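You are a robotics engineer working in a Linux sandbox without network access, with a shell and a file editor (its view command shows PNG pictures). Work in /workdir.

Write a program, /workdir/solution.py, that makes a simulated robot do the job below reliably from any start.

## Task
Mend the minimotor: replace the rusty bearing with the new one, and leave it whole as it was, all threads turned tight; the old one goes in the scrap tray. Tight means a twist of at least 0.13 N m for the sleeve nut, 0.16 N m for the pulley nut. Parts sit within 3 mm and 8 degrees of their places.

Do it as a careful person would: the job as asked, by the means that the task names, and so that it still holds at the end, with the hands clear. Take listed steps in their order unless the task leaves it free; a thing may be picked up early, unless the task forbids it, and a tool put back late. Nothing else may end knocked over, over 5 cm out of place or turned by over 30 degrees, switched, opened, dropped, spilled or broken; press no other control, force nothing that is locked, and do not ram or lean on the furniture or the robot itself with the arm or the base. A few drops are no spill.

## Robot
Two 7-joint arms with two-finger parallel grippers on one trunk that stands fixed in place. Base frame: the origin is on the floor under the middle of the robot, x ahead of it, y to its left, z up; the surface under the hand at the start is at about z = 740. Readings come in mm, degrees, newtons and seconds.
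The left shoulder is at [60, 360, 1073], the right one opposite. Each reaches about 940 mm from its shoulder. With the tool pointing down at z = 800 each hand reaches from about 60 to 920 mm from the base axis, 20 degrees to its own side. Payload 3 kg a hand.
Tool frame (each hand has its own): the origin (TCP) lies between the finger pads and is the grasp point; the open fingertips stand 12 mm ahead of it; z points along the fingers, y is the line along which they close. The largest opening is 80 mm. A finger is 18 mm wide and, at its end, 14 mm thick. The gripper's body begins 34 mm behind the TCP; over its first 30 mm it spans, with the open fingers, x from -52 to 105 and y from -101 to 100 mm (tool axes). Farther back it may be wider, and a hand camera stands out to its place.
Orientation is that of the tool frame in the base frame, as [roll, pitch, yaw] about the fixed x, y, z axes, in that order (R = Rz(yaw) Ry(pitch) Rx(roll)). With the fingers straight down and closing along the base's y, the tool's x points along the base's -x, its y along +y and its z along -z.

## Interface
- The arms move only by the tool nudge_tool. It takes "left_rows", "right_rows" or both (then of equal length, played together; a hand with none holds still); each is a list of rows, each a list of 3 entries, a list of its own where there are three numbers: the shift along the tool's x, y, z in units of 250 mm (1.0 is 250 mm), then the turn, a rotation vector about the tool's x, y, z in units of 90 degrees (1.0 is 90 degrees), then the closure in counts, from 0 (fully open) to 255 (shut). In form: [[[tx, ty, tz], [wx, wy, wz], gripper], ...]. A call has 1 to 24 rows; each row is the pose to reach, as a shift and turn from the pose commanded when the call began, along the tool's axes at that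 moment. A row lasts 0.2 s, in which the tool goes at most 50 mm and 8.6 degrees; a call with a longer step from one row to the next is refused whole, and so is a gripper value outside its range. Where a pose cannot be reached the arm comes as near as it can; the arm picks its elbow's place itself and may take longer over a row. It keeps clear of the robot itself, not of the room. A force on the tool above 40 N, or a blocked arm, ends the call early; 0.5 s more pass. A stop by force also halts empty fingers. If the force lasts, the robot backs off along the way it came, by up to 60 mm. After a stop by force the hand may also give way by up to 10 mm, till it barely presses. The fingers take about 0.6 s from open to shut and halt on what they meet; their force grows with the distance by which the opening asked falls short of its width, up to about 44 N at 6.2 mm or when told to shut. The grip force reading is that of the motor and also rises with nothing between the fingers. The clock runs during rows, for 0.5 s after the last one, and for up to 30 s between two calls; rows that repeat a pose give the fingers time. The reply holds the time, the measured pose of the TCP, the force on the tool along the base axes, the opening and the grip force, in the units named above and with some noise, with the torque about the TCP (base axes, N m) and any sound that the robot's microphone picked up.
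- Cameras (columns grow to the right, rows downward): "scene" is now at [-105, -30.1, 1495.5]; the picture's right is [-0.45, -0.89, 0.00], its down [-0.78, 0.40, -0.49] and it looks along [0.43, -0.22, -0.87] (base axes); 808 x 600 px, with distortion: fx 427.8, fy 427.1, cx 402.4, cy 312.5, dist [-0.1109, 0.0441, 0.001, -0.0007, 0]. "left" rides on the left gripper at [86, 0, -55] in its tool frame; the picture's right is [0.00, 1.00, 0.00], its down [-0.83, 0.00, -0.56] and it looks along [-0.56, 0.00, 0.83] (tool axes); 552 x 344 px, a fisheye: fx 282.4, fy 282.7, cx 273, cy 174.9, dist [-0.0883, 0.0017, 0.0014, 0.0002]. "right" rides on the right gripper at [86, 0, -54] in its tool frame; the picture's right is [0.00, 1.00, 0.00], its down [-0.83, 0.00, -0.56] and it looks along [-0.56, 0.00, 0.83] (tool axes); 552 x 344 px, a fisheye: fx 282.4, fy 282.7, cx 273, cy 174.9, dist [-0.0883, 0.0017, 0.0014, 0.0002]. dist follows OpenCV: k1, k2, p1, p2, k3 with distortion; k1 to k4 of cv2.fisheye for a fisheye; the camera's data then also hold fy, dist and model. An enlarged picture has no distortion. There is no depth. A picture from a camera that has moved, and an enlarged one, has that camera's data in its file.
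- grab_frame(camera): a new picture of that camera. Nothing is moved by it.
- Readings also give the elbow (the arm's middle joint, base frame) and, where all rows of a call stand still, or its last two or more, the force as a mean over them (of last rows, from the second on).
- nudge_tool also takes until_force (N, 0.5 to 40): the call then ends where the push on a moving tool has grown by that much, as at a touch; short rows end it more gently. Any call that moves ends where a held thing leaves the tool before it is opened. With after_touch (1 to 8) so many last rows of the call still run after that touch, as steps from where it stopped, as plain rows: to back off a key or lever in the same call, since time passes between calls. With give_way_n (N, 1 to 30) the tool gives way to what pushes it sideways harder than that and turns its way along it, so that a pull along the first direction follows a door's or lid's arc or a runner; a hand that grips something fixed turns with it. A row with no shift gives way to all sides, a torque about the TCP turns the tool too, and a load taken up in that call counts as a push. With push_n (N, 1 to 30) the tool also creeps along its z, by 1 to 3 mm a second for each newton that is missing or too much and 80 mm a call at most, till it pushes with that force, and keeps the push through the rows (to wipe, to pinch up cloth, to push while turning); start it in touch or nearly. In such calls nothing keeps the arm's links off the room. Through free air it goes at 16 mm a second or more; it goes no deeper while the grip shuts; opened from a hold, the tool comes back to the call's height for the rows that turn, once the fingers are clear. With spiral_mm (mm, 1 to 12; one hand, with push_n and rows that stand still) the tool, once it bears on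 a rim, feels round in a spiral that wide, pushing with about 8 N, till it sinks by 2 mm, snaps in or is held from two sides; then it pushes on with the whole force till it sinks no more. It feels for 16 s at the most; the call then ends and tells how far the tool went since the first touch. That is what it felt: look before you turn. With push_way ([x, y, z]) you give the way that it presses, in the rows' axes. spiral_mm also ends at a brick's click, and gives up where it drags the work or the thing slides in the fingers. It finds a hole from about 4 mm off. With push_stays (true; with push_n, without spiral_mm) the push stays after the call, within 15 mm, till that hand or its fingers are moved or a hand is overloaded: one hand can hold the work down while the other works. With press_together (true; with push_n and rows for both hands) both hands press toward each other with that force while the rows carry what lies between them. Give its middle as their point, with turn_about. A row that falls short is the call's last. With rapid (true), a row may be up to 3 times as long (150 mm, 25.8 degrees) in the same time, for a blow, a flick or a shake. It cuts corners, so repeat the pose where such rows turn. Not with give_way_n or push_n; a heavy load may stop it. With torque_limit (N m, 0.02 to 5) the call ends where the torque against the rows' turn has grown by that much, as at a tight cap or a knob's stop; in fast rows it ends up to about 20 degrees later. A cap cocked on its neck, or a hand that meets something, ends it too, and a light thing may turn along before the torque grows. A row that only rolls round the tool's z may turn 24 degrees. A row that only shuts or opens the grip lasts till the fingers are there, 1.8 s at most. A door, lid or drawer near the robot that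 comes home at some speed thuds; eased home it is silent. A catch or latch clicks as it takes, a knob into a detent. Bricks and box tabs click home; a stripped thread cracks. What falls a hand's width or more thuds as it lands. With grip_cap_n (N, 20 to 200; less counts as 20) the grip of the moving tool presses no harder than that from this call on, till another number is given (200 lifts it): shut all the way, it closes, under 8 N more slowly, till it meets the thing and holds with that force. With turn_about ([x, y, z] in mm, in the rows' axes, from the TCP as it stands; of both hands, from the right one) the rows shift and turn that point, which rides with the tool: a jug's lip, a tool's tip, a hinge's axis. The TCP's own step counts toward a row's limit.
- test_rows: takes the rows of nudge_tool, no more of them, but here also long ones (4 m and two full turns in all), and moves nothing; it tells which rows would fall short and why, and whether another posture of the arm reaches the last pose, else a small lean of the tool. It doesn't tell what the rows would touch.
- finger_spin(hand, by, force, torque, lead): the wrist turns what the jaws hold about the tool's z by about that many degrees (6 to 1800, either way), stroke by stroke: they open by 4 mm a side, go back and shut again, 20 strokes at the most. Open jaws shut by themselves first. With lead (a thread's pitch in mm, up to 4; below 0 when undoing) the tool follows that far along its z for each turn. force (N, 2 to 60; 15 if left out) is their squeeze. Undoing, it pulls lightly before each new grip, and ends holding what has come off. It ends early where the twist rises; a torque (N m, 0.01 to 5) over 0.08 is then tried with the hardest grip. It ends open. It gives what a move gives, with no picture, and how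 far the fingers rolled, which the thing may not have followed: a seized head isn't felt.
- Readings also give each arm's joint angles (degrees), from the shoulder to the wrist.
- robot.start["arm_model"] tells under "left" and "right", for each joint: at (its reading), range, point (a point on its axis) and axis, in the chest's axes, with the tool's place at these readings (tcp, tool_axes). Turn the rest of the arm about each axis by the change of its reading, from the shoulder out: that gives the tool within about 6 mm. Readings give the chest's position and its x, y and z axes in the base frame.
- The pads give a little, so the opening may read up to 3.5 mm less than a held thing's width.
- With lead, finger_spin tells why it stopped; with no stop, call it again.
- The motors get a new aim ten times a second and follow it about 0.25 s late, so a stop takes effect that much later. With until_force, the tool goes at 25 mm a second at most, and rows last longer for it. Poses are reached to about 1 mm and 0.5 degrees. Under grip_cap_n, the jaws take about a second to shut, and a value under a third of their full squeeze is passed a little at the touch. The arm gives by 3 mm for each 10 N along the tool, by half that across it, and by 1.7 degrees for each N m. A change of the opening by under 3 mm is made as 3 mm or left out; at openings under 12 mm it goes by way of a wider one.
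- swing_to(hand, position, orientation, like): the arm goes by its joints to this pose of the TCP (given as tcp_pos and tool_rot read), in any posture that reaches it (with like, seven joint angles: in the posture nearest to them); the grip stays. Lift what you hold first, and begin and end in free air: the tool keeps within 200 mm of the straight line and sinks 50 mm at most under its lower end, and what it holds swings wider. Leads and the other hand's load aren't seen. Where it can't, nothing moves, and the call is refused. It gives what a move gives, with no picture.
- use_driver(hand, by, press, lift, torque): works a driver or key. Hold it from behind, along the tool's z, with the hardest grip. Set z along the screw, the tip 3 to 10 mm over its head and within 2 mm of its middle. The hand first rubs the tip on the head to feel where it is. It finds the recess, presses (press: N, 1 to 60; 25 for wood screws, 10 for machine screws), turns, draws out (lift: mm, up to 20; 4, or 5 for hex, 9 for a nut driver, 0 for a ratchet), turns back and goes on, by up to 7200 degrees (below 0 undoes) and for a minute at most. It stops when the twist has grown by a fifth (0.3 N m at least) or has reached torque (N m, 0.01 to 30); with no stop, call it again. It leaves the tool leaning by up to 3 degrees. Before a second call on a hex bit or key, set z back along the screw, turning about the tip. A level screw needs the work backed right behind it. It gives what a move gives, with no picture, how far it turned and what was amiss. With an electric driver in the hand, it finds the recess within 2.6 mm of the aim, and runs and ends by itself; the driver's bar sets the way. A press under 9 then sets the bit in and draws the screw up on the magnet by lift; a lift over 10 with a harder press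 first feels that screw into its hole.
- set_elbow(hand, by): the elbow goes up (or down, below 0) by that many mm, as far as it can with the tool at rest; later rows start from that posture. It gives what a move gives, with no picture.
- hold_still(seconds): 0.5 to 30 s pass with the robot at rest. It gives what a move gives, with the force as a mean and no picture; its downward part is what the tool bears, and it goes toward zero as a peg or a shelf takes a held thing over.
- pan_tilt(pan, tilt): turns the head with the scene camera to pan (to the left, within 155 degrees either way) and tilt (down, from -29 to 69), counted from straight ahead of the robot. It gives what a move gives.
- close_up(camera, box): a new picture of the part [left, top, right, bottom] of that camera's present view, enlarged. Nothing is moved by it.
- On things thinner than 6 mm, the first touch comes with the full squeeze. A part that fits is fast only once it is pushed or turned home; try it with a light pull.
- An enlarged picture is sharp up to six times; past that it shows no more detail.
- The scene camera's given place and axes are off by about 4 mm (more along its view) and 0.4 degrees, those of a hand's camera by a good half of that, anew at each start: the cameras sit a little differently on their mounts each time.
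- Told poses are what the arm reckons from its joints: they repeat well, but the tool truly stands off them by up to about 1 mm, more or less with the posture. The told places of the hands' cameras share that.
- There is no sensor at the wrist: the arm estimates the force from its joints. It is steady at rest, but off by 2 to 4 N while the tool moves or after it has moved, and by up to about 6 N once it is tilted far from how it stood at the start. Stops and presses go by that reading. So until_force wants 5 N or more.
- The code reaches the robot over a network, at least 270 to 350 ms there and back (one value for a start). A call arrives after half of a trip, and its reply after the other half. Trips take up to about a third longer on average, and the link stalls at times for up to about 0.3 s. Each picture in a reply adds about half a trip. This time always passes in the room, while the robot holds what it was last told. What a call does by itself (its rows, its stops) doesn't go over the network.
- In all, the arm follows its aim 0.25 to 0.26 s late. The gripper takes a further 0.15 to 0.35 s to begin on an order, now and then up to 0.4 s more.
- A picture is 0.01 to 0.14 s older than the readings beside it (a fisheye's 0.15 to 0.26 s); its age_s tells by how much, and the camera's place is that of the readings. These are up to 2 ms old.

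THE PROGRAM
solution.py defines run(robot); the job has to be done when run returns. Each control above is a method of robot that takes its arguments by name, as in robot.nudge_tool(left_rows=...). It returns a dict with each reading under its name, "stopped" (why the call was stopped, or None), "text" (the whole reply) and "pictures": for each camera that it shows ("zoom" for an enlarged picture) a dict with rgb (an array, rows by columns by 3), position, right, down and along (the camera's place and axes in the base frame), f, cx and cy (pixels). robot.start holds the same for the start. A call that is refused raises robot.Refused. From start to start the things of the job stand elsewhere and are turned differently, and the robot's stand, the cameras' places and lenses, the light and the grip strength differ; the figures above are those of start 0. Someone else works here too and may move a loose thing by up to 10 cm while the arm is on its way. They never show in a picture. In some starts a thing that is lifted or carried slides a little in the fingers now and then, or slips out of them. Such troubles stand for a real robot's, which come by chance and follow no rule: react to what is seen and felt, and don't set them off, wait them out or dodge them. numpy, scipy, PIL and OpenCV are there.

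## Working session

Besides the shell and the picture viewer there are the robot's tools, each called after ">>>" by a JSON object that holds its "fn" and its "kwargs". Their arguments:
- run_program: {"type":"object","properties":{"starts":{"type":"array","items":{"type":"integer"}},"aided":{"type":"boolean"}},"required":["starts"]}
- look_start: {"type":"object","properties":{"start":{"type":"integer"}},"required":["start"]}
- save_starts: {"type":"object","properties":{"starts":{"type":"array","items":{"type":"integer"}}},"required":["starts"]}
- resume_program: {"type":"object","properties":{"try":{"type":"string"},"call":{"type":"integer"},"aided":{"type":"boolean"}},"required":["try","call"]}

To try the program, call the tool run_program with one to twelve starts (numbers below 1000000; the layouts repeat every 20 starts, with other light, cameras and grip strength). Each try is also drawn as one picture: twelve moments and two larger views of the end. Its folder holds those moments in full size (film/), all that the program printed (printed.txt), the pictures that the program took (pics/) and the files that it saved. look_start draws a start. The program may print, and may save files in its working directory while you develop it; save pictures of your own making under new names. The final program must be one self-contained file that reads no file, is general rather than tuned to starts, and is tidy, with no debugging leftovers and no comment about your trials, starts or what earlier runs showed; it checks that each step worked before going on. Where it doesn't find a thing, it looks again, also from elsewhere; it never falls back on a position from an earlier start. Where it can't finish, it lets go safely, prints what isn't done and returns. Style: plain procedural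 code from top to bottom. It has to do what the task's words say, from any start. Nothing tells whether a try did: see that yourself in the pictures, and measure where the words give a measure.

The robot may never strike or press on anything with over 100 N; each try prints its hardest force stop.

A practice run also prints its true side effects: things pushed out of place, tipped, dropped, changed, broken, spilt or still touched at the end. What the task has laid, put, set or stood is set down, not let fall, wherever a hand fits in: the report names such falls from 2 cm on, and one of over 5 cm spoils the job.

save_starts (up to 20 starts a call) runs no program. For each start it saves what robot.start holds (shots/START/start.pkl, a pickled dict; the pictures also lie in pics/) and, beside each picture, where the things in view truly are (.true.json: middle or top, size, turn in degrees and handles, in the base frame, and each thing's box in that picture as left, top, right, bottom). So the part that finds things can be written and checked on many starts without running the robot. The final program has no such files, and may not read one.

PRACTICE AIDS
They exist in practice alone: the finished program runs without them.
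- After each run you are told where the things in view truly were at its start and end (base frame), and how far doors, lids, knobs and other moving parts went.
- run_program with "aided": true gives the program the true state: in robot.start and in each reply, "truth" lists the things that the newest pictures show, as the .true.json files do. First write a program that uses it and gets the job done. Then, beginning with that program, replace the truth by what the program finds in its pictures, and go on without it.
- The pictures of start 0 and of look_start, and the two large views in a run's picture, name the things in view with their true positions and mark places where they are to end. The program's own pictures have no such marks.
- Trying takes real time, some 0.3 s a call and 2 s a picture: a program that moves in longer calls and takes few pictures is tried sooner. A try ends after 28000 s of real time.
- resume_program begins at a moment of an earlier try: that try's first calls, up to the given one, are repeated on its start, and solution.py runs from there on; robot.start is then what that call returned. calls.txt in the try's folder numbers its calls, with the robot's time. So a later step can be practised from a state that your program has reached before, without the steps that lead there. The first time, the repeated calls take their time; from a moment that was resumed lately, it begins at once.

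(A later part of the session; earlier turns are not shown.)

```bash
cd /workdir && sed -n 960,1495p dev/main.py
```

```text
def sightings(robot, job, part, point):
    """What may be the part in the patch round a point, each seen from two sides, as (pose, credit)."""
    first = view_from_above(robot, job, part, point, 0, 75 + size_of(part))
    if first is None:
        return
    places = [[fit_freely([first], part, pose) for pose in poses]
              for poses in scan(first, part, np.linalg.norm(point - first["position"]))]
    places = [[(pose, agreed * tint_fits(first, part, pose)) for pose, agreed in fits] for fits in places]
    for fits in sorted(places, key=lambda fits: -best_fit(fits)[1]):
        pose, agreed = best_fit(fits)
        middle = middle_of(part, pose)
        second = view_from_above(robot, job, part, middle, 28, size_of(part) + 25) if agreed > LIKELY else None
        if second is None:
            continue
        pictures = [first, second]
        both = [fit_freely(pictures, part, place, sway)
                for guesses, shifts, sway in ways_to_lie(job, part, first, [fit[0] for fit in fits], pose)
                for place in best_places([(p, outline(p, plain(part), guesses[0])) for p in pictures], guesses, shifts)]
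        pose, agreed = best_fit((fit[0], credit(job, part, pictures, *fit)) for fit in both)
        if "two_faced" in part and thing_axes(pose)[:, 2] @ part["up"] < 0:
            pose = turned_over(part, pose)
        yield settled(job, part, with_turn(first, part, with_turn(second, part, pose))), agreed


def search(robot, job, part):
    """Look for a part that may lie anyhow, patch by patch, first along the way that it was last carried.

    The longer the search has lasted, the less will do; the more grips have missed, the more it takes.
    """
    board, last = job["board"], part.pop("expected", job[part["hand"]]["tcp"])
    ends = [at_height(place, BOARD_TOP) for place in (last, part.get("taken at", last))]
    patches = [spot(board, x, y)[:3] for x in (-190, -70, 70, 170) for y in range(-350, 351, 140)]
    patches += [spot(board, 0, 0, z)[:3] for z in (150, 120, 175)] + [ends[0]] * bool(apart(ends[0], board) > 70)
    patches.sort(key=lambda p: 1.3 * apart(p, ends[0]) + apart(p, ends[1]) + 150 * (ground(job, p) < BOARD_TOP))
    part["at"], best, enough = None, (None, LIKELY), part["sure"] + 0.04 * max(0, len(part["missed"]) - 2)
    for done, point in enumerate(patches):
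        for sighting in sightings(robot, job, part, point):
            best = best_fit([best, sighting])
            if best[1] > enough:
                return best[0]
        if best[1] > max(LIKELY, enough - 0.008 * done):
            break
    if best[0] is None:
        raise Trouble(f"the {part['name']} isn't to be found")
    return best[0]


# ---------------------------------------------------------------- taking a part

def home_of(job, part):
    return spot(job[part["hand"]]["motor"], *part["home"])


def is_home(job, part):
    """Whether a part is in its place on the motor, or somewhere on its thread."""
    at, home, motor = part["at"], home_of(job, part), job[part["hand"]]["motor"]
    in_line = abs(apart(at, motor) - apart(home, motor)) < 3 and apart(at, home) < 12
    return in_line and at[4] < 5 and -3 < at[2] - home[2] < part["thread"] + 2.5


def grip_choices(job, part):
    """Ways to grip a part as it lies: as usual, or so that it can be stood up as far as may be, or else anyhow."""
    at, choices = part["at"], []
    first = part["yaw"] + (at if "key" in part else job["board"])[3]
    for step in YAW_STEPS:
        yaw, cost = first + step, abs(step) / 30
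        ahead, aside, up = thing_axes(at)[:, 2] @ turned(yaw)
        tilt, askew = bearing_of([up, ahead]), np.degrees(np.arcsin(min(abs(aside), 1)))
        if askew < 20:
            off_key = abs(wrapped(step, part.get("key", 15))) > 20
            pose = np.r_[on_axis(at, part["hold"]), yaw, part["lean"] + tilt]
            choices.append((cost + askew / 2 + 20 * off_key, pose, part["width"]))
        for lean in (-38, -32, -24, -12, 0, 20, 35, 44, 50, 58):
            grasps = []
            if askew < 20:
                to_stand = abs(wrapped(lean - tilt - 10))
                effort = 30 + askew / 2 + to_stand / 5 + max(0, to_stand - 45)
                grasps.append((effort, *part["waist"]))
                if "stem" in part and at[4] > 45:
                    grasps.append((effort + (30 if at[4] < 135 else -5), *part["stem"]))
            elif askew > 78:
                grasps.append((300 + abs(lean) / 10 - askew, height_of(part) / 2, height_of(part) - 1))
            for effort, height, width in grasps:
                point = on_axis(at, height)
                point[2] = max(point[2], lowest(part, at) + 17)
                choices += [(cost + effort + 3 * abs(off), np.r_[point + turned(yaw)[:, 0] * off, yaw, lean], width)
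                            for off in (0, -5, 5)]
    return [(cost + 40 * sum(np.abs(pose - missed).max() < 10 for missed in part["missed"]), pose, width)
            for cost, pose, width in choices if -45 < pose[4] < 65]


def choose_grip(robot, job, part):
    """The hand's pose for gripping a part and the width that the jaws will read; None for both if there is no room."""
    if is_home(job, part):
        yaw = part["yaw"] + home_of(job, part)[3]
        return np.r_[on_axis(part["at"], part["hold"]), yaw, part["lean"]], part["width"]
    return best_choice(robot, job, part, grip_choices(job, part))


def drag_out(robot, job, part):
    """Press the shut fingertips on a part that lies too tight for a grip, and draw it to where there is room."""
    hand, middle, choices = job[part["hand"]], middle_of(part, part["at"]), []
    low = at_height(middle, lowest(part, part["at"]))
    way = max((35 * turned(angle)[:, 0] for angle in range(0, 360, 15)),
              key=lambda way: sum(room_at(job, part, low + share * way) / share for share in (0.2, 0.4, 0.7, 1)))
    top = 2 * middle - low + way / 35 * radius_of(part) * 0.4 * (part["at"][4] % 180 < 20)
    for yaw in YAW_STEPS:
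        for lean in (-45, -38, -25, 0, 25, 45, 55, 61):
            tip = tool_axes([0, 0, 0, yaw, lean]) @ [-9 * np.sign(lean), 0, 12]
            choices.append((abs(lean) / 5 + abs(yaw) / 30, raised(np.r_[top - tip, yaw, lean], 3), -PLAY))
    pose, _ = best_choice(robot, job, part, choices, lambda pose: clearance(job, part, shifted(pose, way), -PLAY) > 1)
    if pose is None:
        raise Trouble(f"there is no room for the hand at the {part['name']}")
    set_jaws(robot, hand, 0)
    travel(robot, hand, raised(pose, 15))
    slide(robot, hand, raised(pose, -10), 1.5, until_force=6)
    rows = still(hand, 6) + rows_for(hand, line_to(pose_of(hand), shifted(pose_of(hand), way), 2.5))
    play(robot, hand, rows, push_n=8, push_way=(-hand["axes"][2]).tolist())
    move(robot, hand, raised(pose_of(hand), 35), 12)


def go_over(robot, job, part):
    """Bring the open hand over a part, looking for it as need be; returns the pose for gripping it."""
    hand, before = job[part["hand"]], None
    for _ in range(6):
        if part["at"] is None:
            part["at"] = search(robot, job, part)
        pose, width = choose_grip(robot, job, part)
        if pose is None:
            drag_out(robot, job, part)
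        else:
            hand["gauge"] = width
            open_jaws(robot, hand)
            try:
                travel(robot, hand, raised(pose, 35))
            except OutOfReach:
                part["missed"].append(pose)
                continue
            found = sight(robot, hand, part, part["at"])
            if found is not None:
                pose, part["at"] = shifted(pose, found[:3] - part["at"][:3]), found
                return pose
            if before is not None and np.linalg.norm(middle_of(part, before) - middle_of(part, part["at"])) < 2.5:
                return pose
        before, part["at"] = part["at"], None
    raise Trouble(f"the hand doesn't get at the {part['name']}")


def shut_on(robot, hand, part):
    """Grip a part; the jaws bring it to their middle and square to them."""
    set_jaws(robot, hand, 0)
    if not grips(hand):
        raise Lost(f"the fingers missed the {part['name']}")
    hand["holds"] = part
    axes, middle, across = thing_axes(part["at"]), middle_of(part, part["at"]), hand["axes"][:, 1]
    askew = axes[:, 2] @ across
    squared = across * np.sign(askew) if abs(askew) > 0.7 else axes[:, 2] - askew * across
    note_grip(hand, centred(part, middle + across * ((hand["tcp"] - middle) @ across),
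                            about(np.cross(axes[:, 2], squared), np.degrees(1)) @ axes))


def lift(robot, hand, by, step, force):
    """Lift the held part gently; if it jams, lower it again."""
    start = pose_of(hand)
    if slide(robot, hand, raised(start, by), step, until_force=force):
        slide(robot, hand, start, 2, until_force=8)
        raise Lost(f"the {hand['holds']['name']} jams on its way up")


def take(robot, job, part):
    """Grip a part, unscrewing it if it is on its thread, and lift it clear."""
    hand = job[part["hand"]]
    pose = go_over(robot, job, part)
    part["missed"].append(pose)
    part["taken at"], part["up"] = pose[:3], UP
    move(robot, hand, raised(pose, 25), 10)
    slide(robot, hand, pose, 3, until_force=8)
    if hand["tcp"][2] > pose[2] + 1.5:
        raise Lost(f"the fingers met something at the {part['name']}")
    on_thread = "pitch" in part and is_home(job, part)
    if on_thread:
        unscrew(robot, job, part)
    else:
        shut_on(robot, hand, part)
        lift(robot, hand, 6, 2, 30)
    on_motor = middle_of(part, part["at"])[2] > BOARD_TOP + BODY_TOP
    lift(robot, hand, max(8, on_motor * (BOARD_TOP + part["mouth"] + 2 - held_pose(hand)[2])), 5, 15)
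    part["missed"].pop()
    part["at"] = None
    if on_thread:
        sight_motor(robot, job, hand, True)


# ---------------------------------------------------------------- threads

def roll(robot, hand, moves, pitch=0.0, step=24, **options):
    """Turn the wrist by (angle, shut) moves; above 0 undoes, and shut jaws follow the pitch."""
    rows, angle, rise, jaws = [], 0.0, 0.0, hand["opening"]
    for by, shut in moves:
        count, opening = int(np.ceil(abs(by) / step)), 0 if shut else hand["gauge"] + PLAY
        for change in [0] * (opening != jaws) + [by / max(count, 1)] * count:
            angle += change
            rise += change * pitch / 360 * shut
            rows.append((np.array([0, 0, -rise]), np.array([0, 0, -angle]), opening))
        jaws = opening
    return play(robot, hand, rows, **options)["stopped"]


def strokes(robot, hand, part, count, way):
    """So many strokes, each with a turn back of the open hand; way 1 undoes, -1 does up."""
    stroke = [(way * part["stroke"], True), (-way * part["stroke"], False)]
    in_a_call = 24 // (part["stroke"] // 12 + 2)
    for done in range(0, count, in_a_call):
        if roll(robot, hand, stroke * min(in_a_call, count - done), part["pitch"]):
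            raise Trouble(f"the hand was stopped while turning the {part['name']}")


def strokes_for(part, length):
    return int(length / part["pitch"] * 360 / part["stroke"])


def unscrew(robot, job, part):
    """Turn a nut off its thread; ends holding it, a little lifted."""
    hand, top = job[part["hand"]], home_of(job, part)[2] + part["thread"]
    count = strokes_for(part, top - part["at"][2]) + 1 if part["at"][2] < top - 1 else 0
    part["at"] = at_height(part["at"], top)
    pose = np.r_[on_axis(part["at"], part["hold"]), pose_of(hand)[3], 0]
    for _ in range(8):
        if count:
            roll(robot, hand, [(-part["stroke"], False)])
            strokes(robot, hand, part, count, 1)
            roll(robot, hand, [(part["stroke"], False)])
        move(robot, hand, pose, 3)
        shut_on(robot, hand, part)
        slide(robot, hand, raised(pose, 7), 1.5, until_force=6)
        if hand["tcp"][2] > pose[2] + 3:
            return
        open_jaws(robot, hand)
        move(robot, hand, pose, 3)
        count = 360 // part["stroke"] + 1
    raise Trouble(f"the {part['name']} doesn't come off its thread")


def screw_on(robot, job, part):
    """Run a nut that is held on its thread's start down, and turn it till the twist stops the wrist thrice."""
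    hand = job[part["hand"]]
    hand["holds"] = None
    yaw, count = pose_of(hand)[3], strokes_for(part, part["thread"]) - 1
    strokes(robot, hand, part, 1, -1)
    move(robot, hand, np.r_[on_axis(part["at"], part["hold"] - 0.5), yaw, 0], 3)
    strokes(robot, hand, part, count - 1, -1)
    part["at"] = at_height(part["at"], home_of(job, part)[2])
    pose = np.r_[on_axis(part["at"], part["hold"]), yaw, 0]
    to_go, signs = part["turn"] - count * part["stroke"], 0
    for _ in range(20):
        move(robot, hand, pose, 3)
        set_jaws(robot, hand, 0)
        if to_go > 0:
            roll(robot, hand, [(-min(to_go + 5, part["stroke"]), True)], part["pitch"], 15)
            to_go -= part["stroke"]
        elif roll(robot, hand, [(-48, True)], 0, 8, torque_limit=part["tight"] + 0.04):
            signs += 1
            roll(robot, hand, [(-12, True)], 0, 4)
        else:
            signs = max(0, signs - 1)
        roll(robot, hand, [(yaw - pose_of(hand)[3], False)])
        if signs == 3:
            return
    raise Trouble(f"the {part['name']} doesn't get tight")


# ---------------------------------------------------------------- putting a part down

def let_go(robot, hand):
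    open_jaws(robot, hand)
    move(robot, hand, raised(pose_of(hand), 35), 12)


def check_place(robot, job, part, place, tolerance):
    """See that a part stands where it was put."""
    found = sight(robot, job[part["hand"]], part, place)
    part["at"] = found = search(robot, job, part) if found is None else found
    if np.linalg.norm(found[:3] - place[:3]) > tolerance or found[4] > 5:
        raise Lost(f"the {part['name']} doesn't stand where it was put")


def at_rest(job, part, pose):
    """Where a part comes to rest that is let go at a pose: upright, on its side or upside down."""
    rest = centred(part, middle_of(part, pose), thing_axes(np.r_[pose[:4], 90 * round(pose[4] / 90), pose[5]]))
    return raised(rest, ground(job, middle_of(part, rest)) - lowest(part, rest))


def landings(job, part, places):
    """Ways to set the held part down at these places: steadily, and as upright and as low as may be."""
    hand, choices = job[part["hand"]], []
    *_, first, standing = pose_for(hand, places[0])
    for lean in [standing] * bool(-42 < standing < 62) + list(range(-42, 63, 4)):
        pose = np.array([0, 0, 0, 0, lean], float)
        held = held_pose(hand, pose)
        drop = max(0, lowest(part, held) + 2 - hand_points(hand, pose, hand["gauge"])[:, 2].min())
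        rest = round(at_rest(job, part, held)[4])
        off, slack = abs(held[4] - rest), 10 if rest or part["shape"] is SLEEVE else 25
        effort = rest * 0.7 + off + 10 * max(0, off - slack) + 2 * drop
        for step in YAW_STEPS if drop < 15 and off < slack + 8 else []:
            offset = turned(first + step) @ np.r_[middle_of(part, held)[:2], lowest(part, held) - drop]
            choices += [(effort + abs(step) / 30 + rank / 3, np.r_[place[:3] - offset, first + step, lean],
                         hand["gauge"]) for rank, place in enumerate(places)]
    return choices


def set_down(robot, job, part, pose):
    """Lower the held part till it rests and let go; tells whether it was let go."""
    hand = job[part["hand"]]
    travel(robot, hand, raised(pose, 16))
    middle = middle_of(part, held_pose(hand, pose))
    place = upright(*middle[:2], ground(job, middle), job["board"][3])
    measure_grip(robot, hand)
    pose, _ = best_choice(robot, job, part, landings(job, part, [place]), lambda other: abs(other[3] - pose[3]) < 8)
    if pose is None:
        return False
    move(robot, hand, raised(pose, 12), 8)
    slide(robot, hand, raised(pose, -0.5), 1.2, until_force=6)
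    if hand["tcp"][2] > pose[2] + 2.5:
        return False
    rest = at_rest(job, part, held_pose(hand))
    part["up"] = thing_axes(rest)[:, 2]
    let_go(robot, hand)
    if rest[4] < 5:
        check_place(robot, job, part, rest, 12)
    return True


def free_places(job, part):
    """Places on the hand's half of the board, the roomiest first."""
    board, side, reach = job["board"], job[part["hand"]]["side"], int(BOARD_SIZE[0] / 2 - radius_of(part)) - 20
    places = [spot(board, x - BOARD_TO_MOTOR, y * side) for x in range(-reach, reach, 25) for y in range(110, 290, 25)]
    places = [place for place in places if ground(job, place[:3]) == BOARD_TOP and room_at(job, part, place) > 8]
    return sorted(places, key=lambda place: -room_at(job, part, place))[:30]


def room_at(job, part, place):
    return gap_to(obstacles(job, part), raised(place, 5)[None, :3]) - radius_of(part)


def park(robot, job, part):
    """Set the held part down where a good grip can take it again; tells whether it came by the usual grip."""
    hand = job[part["hand"]]
    usual, own = held_as_usual(hand), spot(job["board"], *part.get("park", (0, 0)))
    places = [own] if usual and room_at(job, part, own) > 8 else []

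    def can_be_taken(pose):
        there = dict(part, at=at_rest(job, part, held_pose(hand, pose)), missed=[])
        choices = grip_choices(job, there)
        cheapest = min(cost for cost, _, _ in choices)
        return best_choice(robot, job, there, [c for c in choices if c[0] < cheapest + 12])[0] is not None

    for attempt in range(4):
        if attempt or not places:
            places = free_places(job, part)[5 * max(0, attempt - 1):]
        pose = best_choice(robot, job, part, landings(job, part, places), can_be_taken)[0] if places else None
        if pose is not None and set_down(robot, job, part, pose):
            return usual and part["at"] is not None
    raise Trouble(f"there is no free place for the {part['name']}")


def in_tray(job, part):
    floor = ground(job, middle_of(part, part["at"]))
    return floor == BOARD_TOP + TRAY_FLOOR and lowest(part, part["at"]) < floor + 4


def scrap(robot, job, part):
    """Set the rusty bearing down in the tray; tells whether it stands there."""
    hand = job[part["hand"]]
    for _ in range(5):
        tray = job["tray"]
        choices = [choice for choice in landings(job, part, [spot(tray, 0, 0, TRAY_FLOOR)]) if choice[0] < 50]
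        pose, _ = best_choice(robot, job, part, choices, lambda pose: pose[4] > 15)
        if pose is None:
            return False
        travel(robot, hand, raised(pose, 60))
        seen = find_tray(look_wide(robot, hand), tray, 220)
        job["tray"] = survey(robot)[1] if seen is None else seen
        if seen is not None and apart(seen, tray) < 8:
            return set_down(robot, job, part, pose) and part["at"] is not None
    raise Trouble("the tray isn't to be made out")


# ---------------------------------------------------------------- putting a part back

def seat(robot, hand, place, mouth):
    """Lower the held part onto its stud or the shaft, feeling round where it catches; tells if it is down."""
    move(robot, hand, pose_for(hand, at_height(place, mouth + 4)), 10)
    slide(robot, hand, pose_for(hand, raised(place, -4)), 2, until_force=6)
    for _ in range(2):
        if held_pose(hand)[2] > place[2] + 2.2:
            play(robot, hand, still(hand, 3), push_n=8, spiral_mm=3, push_way=(-hand["axes"][2]).tolist())
    return held_pose(hand)[2] <= place[2] + 2.2


def press_home(robot, hand):
    """Push the bearing along the shaft, harder each time; tells whether it snapped in."""
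    for force in (26, 31, 36):
        start = pose_of(hand)
        reply = play(robot, hand, rows_for(hand, line_to(start, raised(start, -23), 1)), until_force=force)
        if "snap" in reply["text"] or "click" in reply["text"]:
            return True
    return False


def fit(robot, job, part):
    """Put the held part in its place on the motor and make it fast; tells whether its grip allowed that."""
    hand, on_stud, shield_on = job[part["hand"]], part["home"][1] != 0, part["home"][2] > 110
    if not held_as_usual(hand):
        return False
    above = BOARD_TOP + (STUD_TOP if on_stud else SHAFT_TOP) + 16
    travel(robot, hand, pose_for(hand, at_height(home_of(job, part), above)))
    measure_grip(robot, hand)
    if shield_on:
        sight_motor(robot, job, hand, True)
    place, mouth = raised(home_of(job, part), part["thread"]), hand["motor"][2] + part["mouth"]
    if on_stud:
        place = sight_stud(robot, hand, place)
    for _ in range(4):
        if not held_as_usual(hand):
            return False
        travel(robot, hand, pose_for(hand, at_height(place, mouth + 16)))
        measure_grip(robot, hand)
        if seat(robot, hand, place, mouth):
            break
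        lift(robot, hand, max(1, mouth + 5 - held_pose(hand)[2]), 5, 15)
    else:
        return False
    part["at"] = upright(*held_pose(hand)[:2], *place[2:4])
    if "pitch" in part:
        screw_on(robot, job, part)
    if "blue" in part and not press_home(robot, hand):
        note_grip(hand, turned_over(part, part["at"]))      # its faces look alike, but it snaps one way up only
        lift(robot, hand, mouth + 5 - place[2], 3, 30)
        part["at"] = None
        return False
    let_go(robot, hand)
    check_place(robot, job, part, part["at"], 2.5)
    return True


# ---------------------------------------------------------------- the job

def handle(robot, job, part, deliver):
    """Take a part and deliver it; park it for a better grip if need be, and begin again if it gets away."""
    hand = job[part["hand"]]
    part["missed"] = []
    for _ in range(12):
        try:
            if part["at"] is None:
                part["at"] = search(robot, job, part)
            if deliver is scrap and in_tray(job, part) and choose_grip(robot, job, part)[0] is None:
                return
            take(robot, job, part)
            if deliver(robot, job, part):
                return
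            if hand["holds"]:
                park(robot, job, part)
        except Lost as trouble:
            print(f"{trouble}; trying again")
            if len(part["missed"]) > 1:
                part["at"] = None
            let_go(robot, hand)
    raise Trouble(f"the {part['name']} got away again and again")


def get_ready(robot, job):
    job["board"], job["tray"] = survey(robot)
    stand_by(robot, job, job["left"])
    calibrate(robot, job["right"], job["board"])
    stand_by(robot, job, job["right"])
    calibrate(robot, job["left"], at_height(job["right"]["motor"], BOARD_TOP))
    job["board"] = at_height(job["left"]["motor"], BOARD_TOP)
    for part in job["parts"].values():
        if "blue" in part:
            part["expected"] = spot(job["board"], 0, -140)[:3]
        else:
            part["at"] = home_of(job, part)


def look_inside(robot, job, name):
    """Change hands and measure the open motor from above."""
    hand = job[name]
    stand_by(robot, job, job["left" if name == "right" else "right"])
    for yaw in (60, 20, -30):
        travel(robot, hand, np.r_[hand["motor"][:2], TRAVEL - 20, yaw * hand["side"], LEAN])
        if sight_motor(robot, job, hand, False):
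            return
    raise Trouble("the bearing and the studs aren't to be made out")


def plan(robot, job):
    """The job as (what, how) steps."""
    parts = job["parts"]
    outer = [part for part in parts.values() if "park" in part]
    steps = [("find the motor", lambda: get_ready(robot, job))]
    steps += [(f"take off the {p['name']}", lambda p=p: handle(robot, job, p, park)) for p in outer]
    steps += [("look at the rusty bearing", lambda: look_inside(robot, job, "right")),
              ("scrap the rusty bearing", lambda: handle(robot, job, parts["rusty bearing"], scrap)),
              ("press on the new bearing", lambda: handle(robot, job, parts["new bearing"], fit)),
              ("look at the new bearing", lambda: look_inside(robot, job, "left"))]
    steps += [(f"put back the {p['name']}", lambda p=p: handle(robot, job, p, fit)) for p in reversed(outer)]
    return steps


def withdraw(robot, job):
    """Lower whatever is still held till it rests, let go, and take the hands away."""
    for hand in (job["left"], job["right"]):
        try:
            if hand["holds"]:
                down, hand["holds"] = BOARD_TOP - BOARD_THICKNESS - lowest(hand["holds"], held_pose(hand)), None
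                slide(robot, hand, raised(pose_of(hand), down), 3, until_force=6)
            if hand["opening"] == 0:
                open_jaws(robot, hand)
            if "board" in job:
                stand_by(robot, job, hand)
        except (Trouble, robot.Refused) as trouble:
            print(f"The {hand['name']} hand stays where it is: {trouble}")


def run(robot):
    job = dict(parts=make_parts(), left=make_hand(robot, "left", 1), right=make_hand(robot, "right", -1))
    steps = plan(robot, job)
    for done, (what, step) in enumerate(steps):
        try:
            step()
        except (Trouble, robot.Refused) as trouble:
            print(f"Stopped: {trouble}. Not done: {', '.join(what for what, _ in steps[done:])}.")
            break
    else:
        print("The minimotor has its new bearing and is whole again.")
    withdraw(robot, job)
```

```bash
cd /workdir; cat dev/story.py; cat dev/lg.py; cat /tmp/elb.py
```

```text
# story.py RUN from to : the recovery in few words
import sys,re
run,lo,hi=sys.argv[1],int(sys.argv[2]),int(sys.argv[3]); out=[]; B=None
for l in open(f'/workdir/runs/{run}/log.txt'):
    m=re.match(r'\s*(\d+)\s+([\d.]+) (.*)',l)
    if not m: continue
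    n,s=int(m[1]),re.sub(r'\s+',' ',m[3].strip())
    if s.startswith('lens'): B=[float(x) for x in re.search(r'motor \[(.*?)\]',s)[1].split()][:3]
    if not lo<=n<=hi: continue
    def rel(t,k=3):
        v=[float(x) for x in t.split()]; return ','.join(f'{x-(B[i] if i<3 else 0):.0f}' for i,x in enumerate(v))
    if s.startswith('FORCED'): out.append(f'\n{n} DROP '+re.sub(r'\.\d*','',s[12:]))
    elif s.startswith('SIGHTING'):
        m=re.search(r'(s\d+) .* credit ([\d.]+) pose \[(.*?)\] middle \[(.*?)\]',s)
        if float(m[2])>0.2: out.append(f'{m[1]} {m[2]} @{rel(m[4])} t{float(m[3].split()[4]):.0f}/{float(m[3].split()[5]):.0f}')
    elif s.startswith('< choose_grip'):
        m=re.search(r'\[(.*?)\],([\d.]+)',s); out.append(f'{n} grip {rel(m[1])} w{float(m[2]):.0f}' if m else f'{n} NOROOM')
    elif s.startswith('> set_down'): out.append(f'{n} down '+rel(re.search(r'\[(.*?)\]',s)[1]))
    elif s.startswith('< set_down False') or s.startswith('< seat') or s.startswith('< sight None') : out.append(s[2:])
    elif re.match(r'> (drag_out|unscrew|screw_on|press_home)',s): out.append(s.split()[1])
    elif s.startswith('PRINT') and 'slipped' in s: out.append('slip')
    elif s.startswith('PRINT') or s.startswith('OUTCOME'): out.append(f'{n} '+s[:90])
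    elif 'STOP' in s and 'as much as was asked' not in s and 'torque' not in s: out.append(f'{n} '+s[s.index('STOP'):][:90])
    elif s.startswith('match') and re.search(r'(sight|measure_grip) met 0.[0-3]',s): out.append(' '.join(s.split()[1:5]))
print(' | '.join(out))
# usage: lg.py RUN [from_call [to_call]] [level]  level 0: steps/matches/stops, 1: + calls, 2: all
import sys,re
a=sys.argv[1:]; run=a[0]; lo=int(a[1]) if len(a)>1 else 0; hi=int(a[2]) if len(a)>2 else 99999; lv=int(a[3]) if len(a)>3 else 0
for l in open(f'/workdir/runs/{run}/log.txt'):
    m=re.match(r'\s*(\d+)\s+([\d.]+) (.*)',l)
    if not m: print(l.rstrip()); continue
    n,t,s=int(m[1]),m[2],m[3].strip()
    if not lo<=n<=hi: continue
    if s.startswith('truth') and lv<2: continue
    if 'calibrate met' in s and lv<2: continue
    if s[0] in '<>' and (lv<1 or s[0]=='<' or re.match(r'> (sight|measure|seat|go_over|clear|handle|check)',s)) and lv<2: continue
    if s.startswith('. ') and lv<1 and 'STOP' not in s and 'heard' not in s: continue
    if s.startswith('. test every'): continue
    s=re.sub(r'stopped in row (\d+) \(\w+ hand\): ',r'r\1 ',s)
    s=s.replace('the force on the tool changed by as much as was asked','touch')
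    s=re.sub(r'; the commanded pose.*','',s)
    if lv<2:
        s=re.sub(r" j7 [-\d.]+( J \[[^]]*\] E \[[^]]*\])?",'',s); s=re.sub(r"M \[[^,]*,[^,]*, ",'M [',s); s=s.replace("'until_force'",'uf').replace(', ',' ')
        s=re.sub(r', .push_way[^}]*','',s); s=re.sub(r' cpu [\d.]+','',s); s=s.replace('match ','')
    s=re.sub(r'\s+',' ',s).replace('[ ','[').replace(' ]',']')
    print(n,t,s[:260])
import re,glob,sys,numpy as np
from scipy.spatial.transform import Rotation as R
rows=[]
for f in sorted(glob.glob('runs/03[12]_start*/log.txt')):
    my=None;step='';mins={}
    for l in open(f):
        m=re.search(r'< survey \(\[\s*([-\d.]+)\s+([-\d.]+)',l)
        if m and my is None: mx,my=float(m[1]),float(m[2])
        m=re.search(r'> (handle.*|calibrate.*|look_inside.*|withdraw)',l)
        if m: step=m[1][:22]
        m=re.search(r'^\s*(\d+).*\. r \d+r .*?\[([-\d., ]+)\] \[([-\d., ]+)\] F .* J \[([^]]*)\] E \[([^]]*)\]',l)
        if m and my is not None:
            t,r,J,E=[np.array(eval('['+m[i]+']'),float) for i in (2,3,4,5)]
            z=R.from_euler('xyz',r,degrees=True).as_matrix()[:,2]
            w=t-300*z
            rows.append(np.r_[my,t,w,J,E])
            k=step
            if k not in mins or E[1]<mins[k][0]: mins[k]=(E[1],int(m[1]))
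    if my is not None: print(f[5:16],round(mx),round(my),{k[:14]:(round(v[0]-my),v[1]) for k,v in mins.items()})
np.save('/tmp/elb.npy',np.array(rows))
```

```bash
cd /workdir && ls runs/036_start103 | head -20; grep -n -i "stop\|block" runs/036_start103/log.txt | grep -v "stopped=None" | cut -c1-220 | head -40
```

```text
calls.txt
film
film.png
log.txt
m001.jpg
m001.pkl
m002.jpg
m002.pkl
m003.jpg
m003.pkl
m004.jpg
m004.pkl
m005.jpg
m005.pkl
m006.jpg
m006.pkl
m007.jpg
m007.pkl
m008.jpg
m008.pkl
291: 163  365.1       . l 6r {'until_force': 6} [456.6, 139.8, 909.6] [179.9, 0.0, 149.9] F [-1.0, 0.1, 0.8] M [-0.05, 0.06, -0.14] w 18.8 g 39.5 j7 -0.9 J [10, 0, 19, 146, 0, 34, -1] E [132, 320, 1389] STOP stopped in r
1052: 709 1016.9       . r 17r {'until_force': 6} [455.2, 95.8, 883.6] [-179.9, -42.7, 120.0] F [-0.1, 2.2, 1.4] M [-0.45, -0.32, 0.04] w 39.0 g 39.5 j7 56.2 J [26, 26, 16, 118, 56, 44, 56] E [238, -248, 1323] STOP stopp
1088: 732 1059.2     . r 7r  [272.0, -235.8, 985.9] [-179.7, -6.8, -92.3] F [-0.6, 2.4, -0.1] M [-0.28, -0.15, 0.09] w 80.0 g 0.0 j7 -41.3 J [46, -53, -14, 174, -18, 64, -41] E [-68, -519, 1328] STOP stopped in row 6 (ri
1090: 733 1061.8       . r 5r  [272.3, -237.1, 991.6] [-179.6, -7.4, -92.3] F [-1.3, 0.6, -0.3] M [-0.03, -0.09, 0.01] w 80.0 g 0.0 j7 -43.5 J [43, -53, -10, 173, -15, 65, -44] E [-79, -507, 1329] STOP stopped in row 2 (
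1091: 734 1064.2       . swing {'hand': 'right', 'position': [249.83916597216276, -220.00072604746134, 1057.0], 'orientation': [180.0, -5.999999999999996, -75.0], 'like': [36.40738445061498, 0.0, 0.0, 130.0, 0.0, 60.0, -
1092: 735 1067.3     . r 5r  [252.8, -224.3, 1007.4] [-180.0, -6.8, -76.7] F [-0.7, 0.5, -0.8] M [-0.01, -0.3, -0.02] w 80.0 g 0.1 j7 -59.6 J [41, -58, -2, 174, -8, 68, -60] E [-106, -509, 1311] STOP stopped in row 4 (ri
1107: 744 1079.9       . r 9r  [344.8, -206.9, 987.0] [179.7, 28.5, -69.1] F [-1.0, 0.2, 0.5] M [-0.21, -0.37, -0.04] w 50.0 g 0.1 j7 -96.2 J [51, -40, -38, 166, 7, 48, -96] E [4, -509, 1358] STOP stopped in row 8 (right
1109: 745 1081.9         . r 5r  [344.4, -206.6, 991.6] [179.5, 28.3, -69.1] F [0.6, 0.9, -0.4] M [-0.17, -0.23, 0.04] w 50.0 g 0.1 j7 -97.6 J [48, -39, -35, 165, 10, 50, -98] E [-3, -500, 1362] STOP stopped in row 2 (ri
1180: 783 1151.2       . r 16r {'until_force': 6} [454.8, 95.4, 882.5] [179.8, -42.4, 120.2] F [-1.7, -0.5, 0.4] M [-0.03, -0.22, -0.11] w 39.1 g 39.6 j7 65.9 J [1, 32, 43, 120, 38, 35, 66] E [279, -300, 1308] STOP stopp
1183: 784 1155.3       . r 24r {'until_force': 26} [455.0, 95.3, 877.8] [179.7, -42.4, 120.2] F [-1.1, 0.5, -0.1] M [-0.01, -0.2, -0.17] w 39.1 g 40.0 j7 65.5 J [1, 33, 42, 120, 38, 34, 66] E [281, -299, 1306] STOP stopp
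1184: 785 1159.0       . r 24r {'until_force': 31} [455.1, 95.2, 877.5] [179.7, -42.4, 120.2] F [-1.7, 0.5, 1.0] M [-0.08, -0.21, -0.2] w 39.3 g 39.9 j7 65.4 J [1, 33, 42, 120, 38, 34, 65] E [281, -299, 1305] STOP stoppe
1185: 786 1164.2       . r 24r {'until_force': 36} [455.4, 95.4, 870.8] [179.7, -42.3, 120.5] F [-2.1, 0.8, 2.0] M [-0.16, -0.27, -0.12] w 39.3 g 40.1 j7 65.0 J [2, 34, 42, 120, 38, 34, 65] E [284, -297, 1302] STOP stopp
1226: 810 1207.4       . r 11r  [326.3, -225.5, 986.8] [179.9, 15.0, -91.0] F [-1.9, -0.6, 0.0] M [-0.04, -0.35, -0.01] w 50.0 g 0.0 j7 -64.1 J [39, -47, -23, 173, -4, 46, -64] E [-58, -499, 1344] STOP stopped in row 7 (
1228: 811 1209.0         . r 5r  [326.6, -225.4, 1028.5] [-179.9, 15.0, -91.0] F [-1.8, -0.3, -0.8] M [-0.04, -0.35, -0.01] w 50.0 g 0.1 j7 -62.2 J [39, -52, -21, 169, -4, 54, -62] E [-78, -509, 1329] STOP stopped in row
1323: 865 1303.2       . r 17r {'until_force': 6} [455.3, 95.8, 883.8] [-179.8, -42.6, 119.7] F [0.0, 0.5, 1.0] M [-0.18, -0.28, 0.12] w 38.6 g 39.3 j7 49.6 J [-76, -69, 100, 116, 107, 100, 50] E [67, -49, 1174] STOP sto
1326: 866 1306.9       . r 24r {'until_force': 26} [455.2, 95.4, 882.5] [-179.9, -42.8, 119.9] F [0.2, 0.5, 0.7] M [-0.09, -0.27, 0.19] w 38.6 g 40.2 j7 49.2 J [-76, -68, 101, 116, 107, 99, 49] E [68, -50, 1175] STOP sto
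1389: 894 1357.9       . l 12r {'until_force': 6} [455.4, 95.2, 886.9] [179.5, -42.0, -119.1] F [-0.8, 0.2, -3.0] M [-0.07, 0.0, -0.03] w 49.8 g 39.8 j7 44.2 J [-3, 13, 25, 136, 50, 51, 44] E [205, 332, 1364] STOP stoppe
1484: 940 1428.1       . l 11r {'until_force': 6} [456.5, 49.6, 909.5] [179.7, 0.4, 150.6] F [-0.5, 0.9, 0.4] M [-0.13, 0.07, -0.13] w 18.6 g 39.4 j7 15.9 J [0, 9, 38, 136, -10, 36, 16] E [174, 310, 1375] STOP stopped in
1507: 961 1511.0       . l 6r {'torque_limit': 0.17} [457.2, 49.1, 905.0] [-180.0, 0.1, 146.5] F [-0.4, -0.8, 0.1] M [0.09, -0.12, -0.14] w 18.6 g 39.8 j7 10.4 J [6, 9, 32, 136, -8, 36, 10] E [175, 305, 1374] STOP stoppe
1512: 966 1517.9       . l 6r {'torque_limit': 0.17} [457.2, 49.1, 904.9] [-180.0, 0.1, 147.4] F [1.4, -0.4, -0.4] M [0.03, 0.02, -0.34] w 18.6 g 39.7 j7 11.2 J [6, 9, 31, 136, -8, 36, 11] E [174, 304, 1374] STOP stopped
1517: 971 1524.6       . l 6r {'torque_limit': 0.17} [457.1, 49.2, 904.8] [-180.0, 0.0, 147.3] F [1.1, -0.6, 0.2] M [-0.08, 0.23, -0.13] w 18.6 g 39.8 j7 11.0 J [7, 9, 31, 136, -8, 36, 11] E [174, 304, 1374] STOP stopped
1606:1015 1592.8       . l 11r {'until_force': 6} [455.7, 140.4, 909.7] [-179.9, 0.4, 150.6] F [-0.7, -0.9, 0.3] M [0.11, -0.03, -0.22] w 18.6 g 40.4 j7 -0.6 J [-1, 0, 30, 146, 0, 33, -1] E [131, 320, 1389] STOP stopped 
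1629:1036 1677.2       . l 6r {'torque_limit': 0.17} [456.7, 139.2, 904.4] [-180.0, 0.1, 141.3] F [-0.3, -0.1, 0.2] M [0.09, -0.01, -0.26] w 18.6 g 39.9 j7 -9.3 J [14, 1, 15, 146, 0, 33, -9] E [137, 319, 1388] STOP stopp
1634:1041 1683.7       . l 6r {'torque_limit': 0.17} [456.7, 139.4, 904.5] [-180.0, 0.1, 149.2] F [-0.7, -1.0, 0.2] M [-0.06, 0.01, -0.21] w 18.6 g 40.1 j7 -1.5 J [14, 1, 15, 146, 0, 33, -2] E [137, 319, 1388] STOP stopp
1639:1046 1690.7       . l 6r {'torque_limit': 0.17} [456.7, 139.3, 904.5] [-180.0, 0.0, 143.7] F [0.1, 0.2, 0.3] M [-0.06, 0.11, -0.08] w 18.6 g 39.8 j7 -7.0 J [14, 1, 15, 146, 0, 33, -7] E [137, 319, 1388] STOP stopped
1689:1069 1726.6       . l 20r {'until_force': 6} [456.1, 95.4, 938.2] [180.0, -0.1, 90.7] F [-0.2, 0.1, 1.6] M [-0.08, 0.13, -0.11] w 23.0 g 40.1 j7 -55.4 J [23, 0, 11, 141, 0, 40, -55] E [127, 315, 1389] STOP stopped i
1690:1070 1731.0       . l 3r {'push_n': 8, 'spiral_mm': 3, 'push_way': [-0.0, -0.0, 1.0]} [456.2, 94.5, 904.9] [-179.9, -0.4, 90.7] F [-0.3, -1.4, 0.5] M [0.1, -0.11, -0.04] w 23.0 g 39.9 j7 -54.1 J [23, 4, 11, 142, -2,
1691:1070 1731.0          text: the left tool went since the first touch: [0.0, -0.6, -32.7] | hardest press of base, trunk or arm so far: 114 N | stops so far: 8 | stopped in row 3 (left hand): it sank and bears again, 
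1821:1152 1868.2       . l 12r {'until_force': 6} [483.8, 255.6, 785.0] [179.8, 0.1, 132.6] F [0.3, 0.7, 0.2] M [0.08, -0.05, -0.27] w 27.6 g 40.3 j7 -17.5 J [-6, 20, 16, 147, -22, 14, -18] E [242, 357, 1344] STOP stoppe
1868:1174 1902.4       . l 18r {'until_force': 6} [456.4, 95.0, 927.6] [-179.9, 0.1, 166.7] F [-0.7, -0.1, -0.7] M [0.02, -0.05, -0.03] w 27.4 g 40.1 j7 21.6 J [-12, 1, 46, 141, -2, 38, 22] E [136, 316, 1387] STOP stoppe
1952:1215 1971.7       . l 8r {'until_force': 6} [456.5, 95.4, 947.6] [179.7, 0.4, -149.3] F [-0.5, -0.6, 0.2] M [0.04, 0.0, 0.07] w 27.2 g 40.3 j7 63.1 J [-20, -2, 54, 140, 2, 41, 63] E [117, 310, 1391] STOP stopped in 
1970:1231 2033.6       . l 6r {'torque_limit': 0.2} [455.5, 94.9, 938.9] [179.8, -0.1, -150.1] F [-1.4, 0.2, 0.8] M [-0.17, 0.05, -0.24] w 27.0 g 40.5 j7 63.7 J [16, 0, 18, 141, 0, 40, 64] E [127, 315, 1389] STOP stopped
1975:1236 2040.3       . l 6r {'torque_limit': 0.2} [455.9, 95.1, 939.0] [179.9, -0.1, -150.9] F [-0.6, 0.2, -0.3] M [-0.06, -0.09, -0.34] w 26.8 g 39.7 j7 62.7 J [16, 0, 18, 141, 0, 40, 63] E [127, 315, 1389] STOP stopp
1980:1241 2047.2       . l 6r {'torque_limit': 0.2} [456.1, 95.3, 939.1] [180.0, -0.1, -150.3] F [-1.0, -0.2, -0.1] M [-0.16, 0.09, -0.55] w 26.8 g 40.2 j7 63.2 J [16, 0, 18, 141, 0, 40, 63] E [127, 315, 1390] STOP stopp
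```

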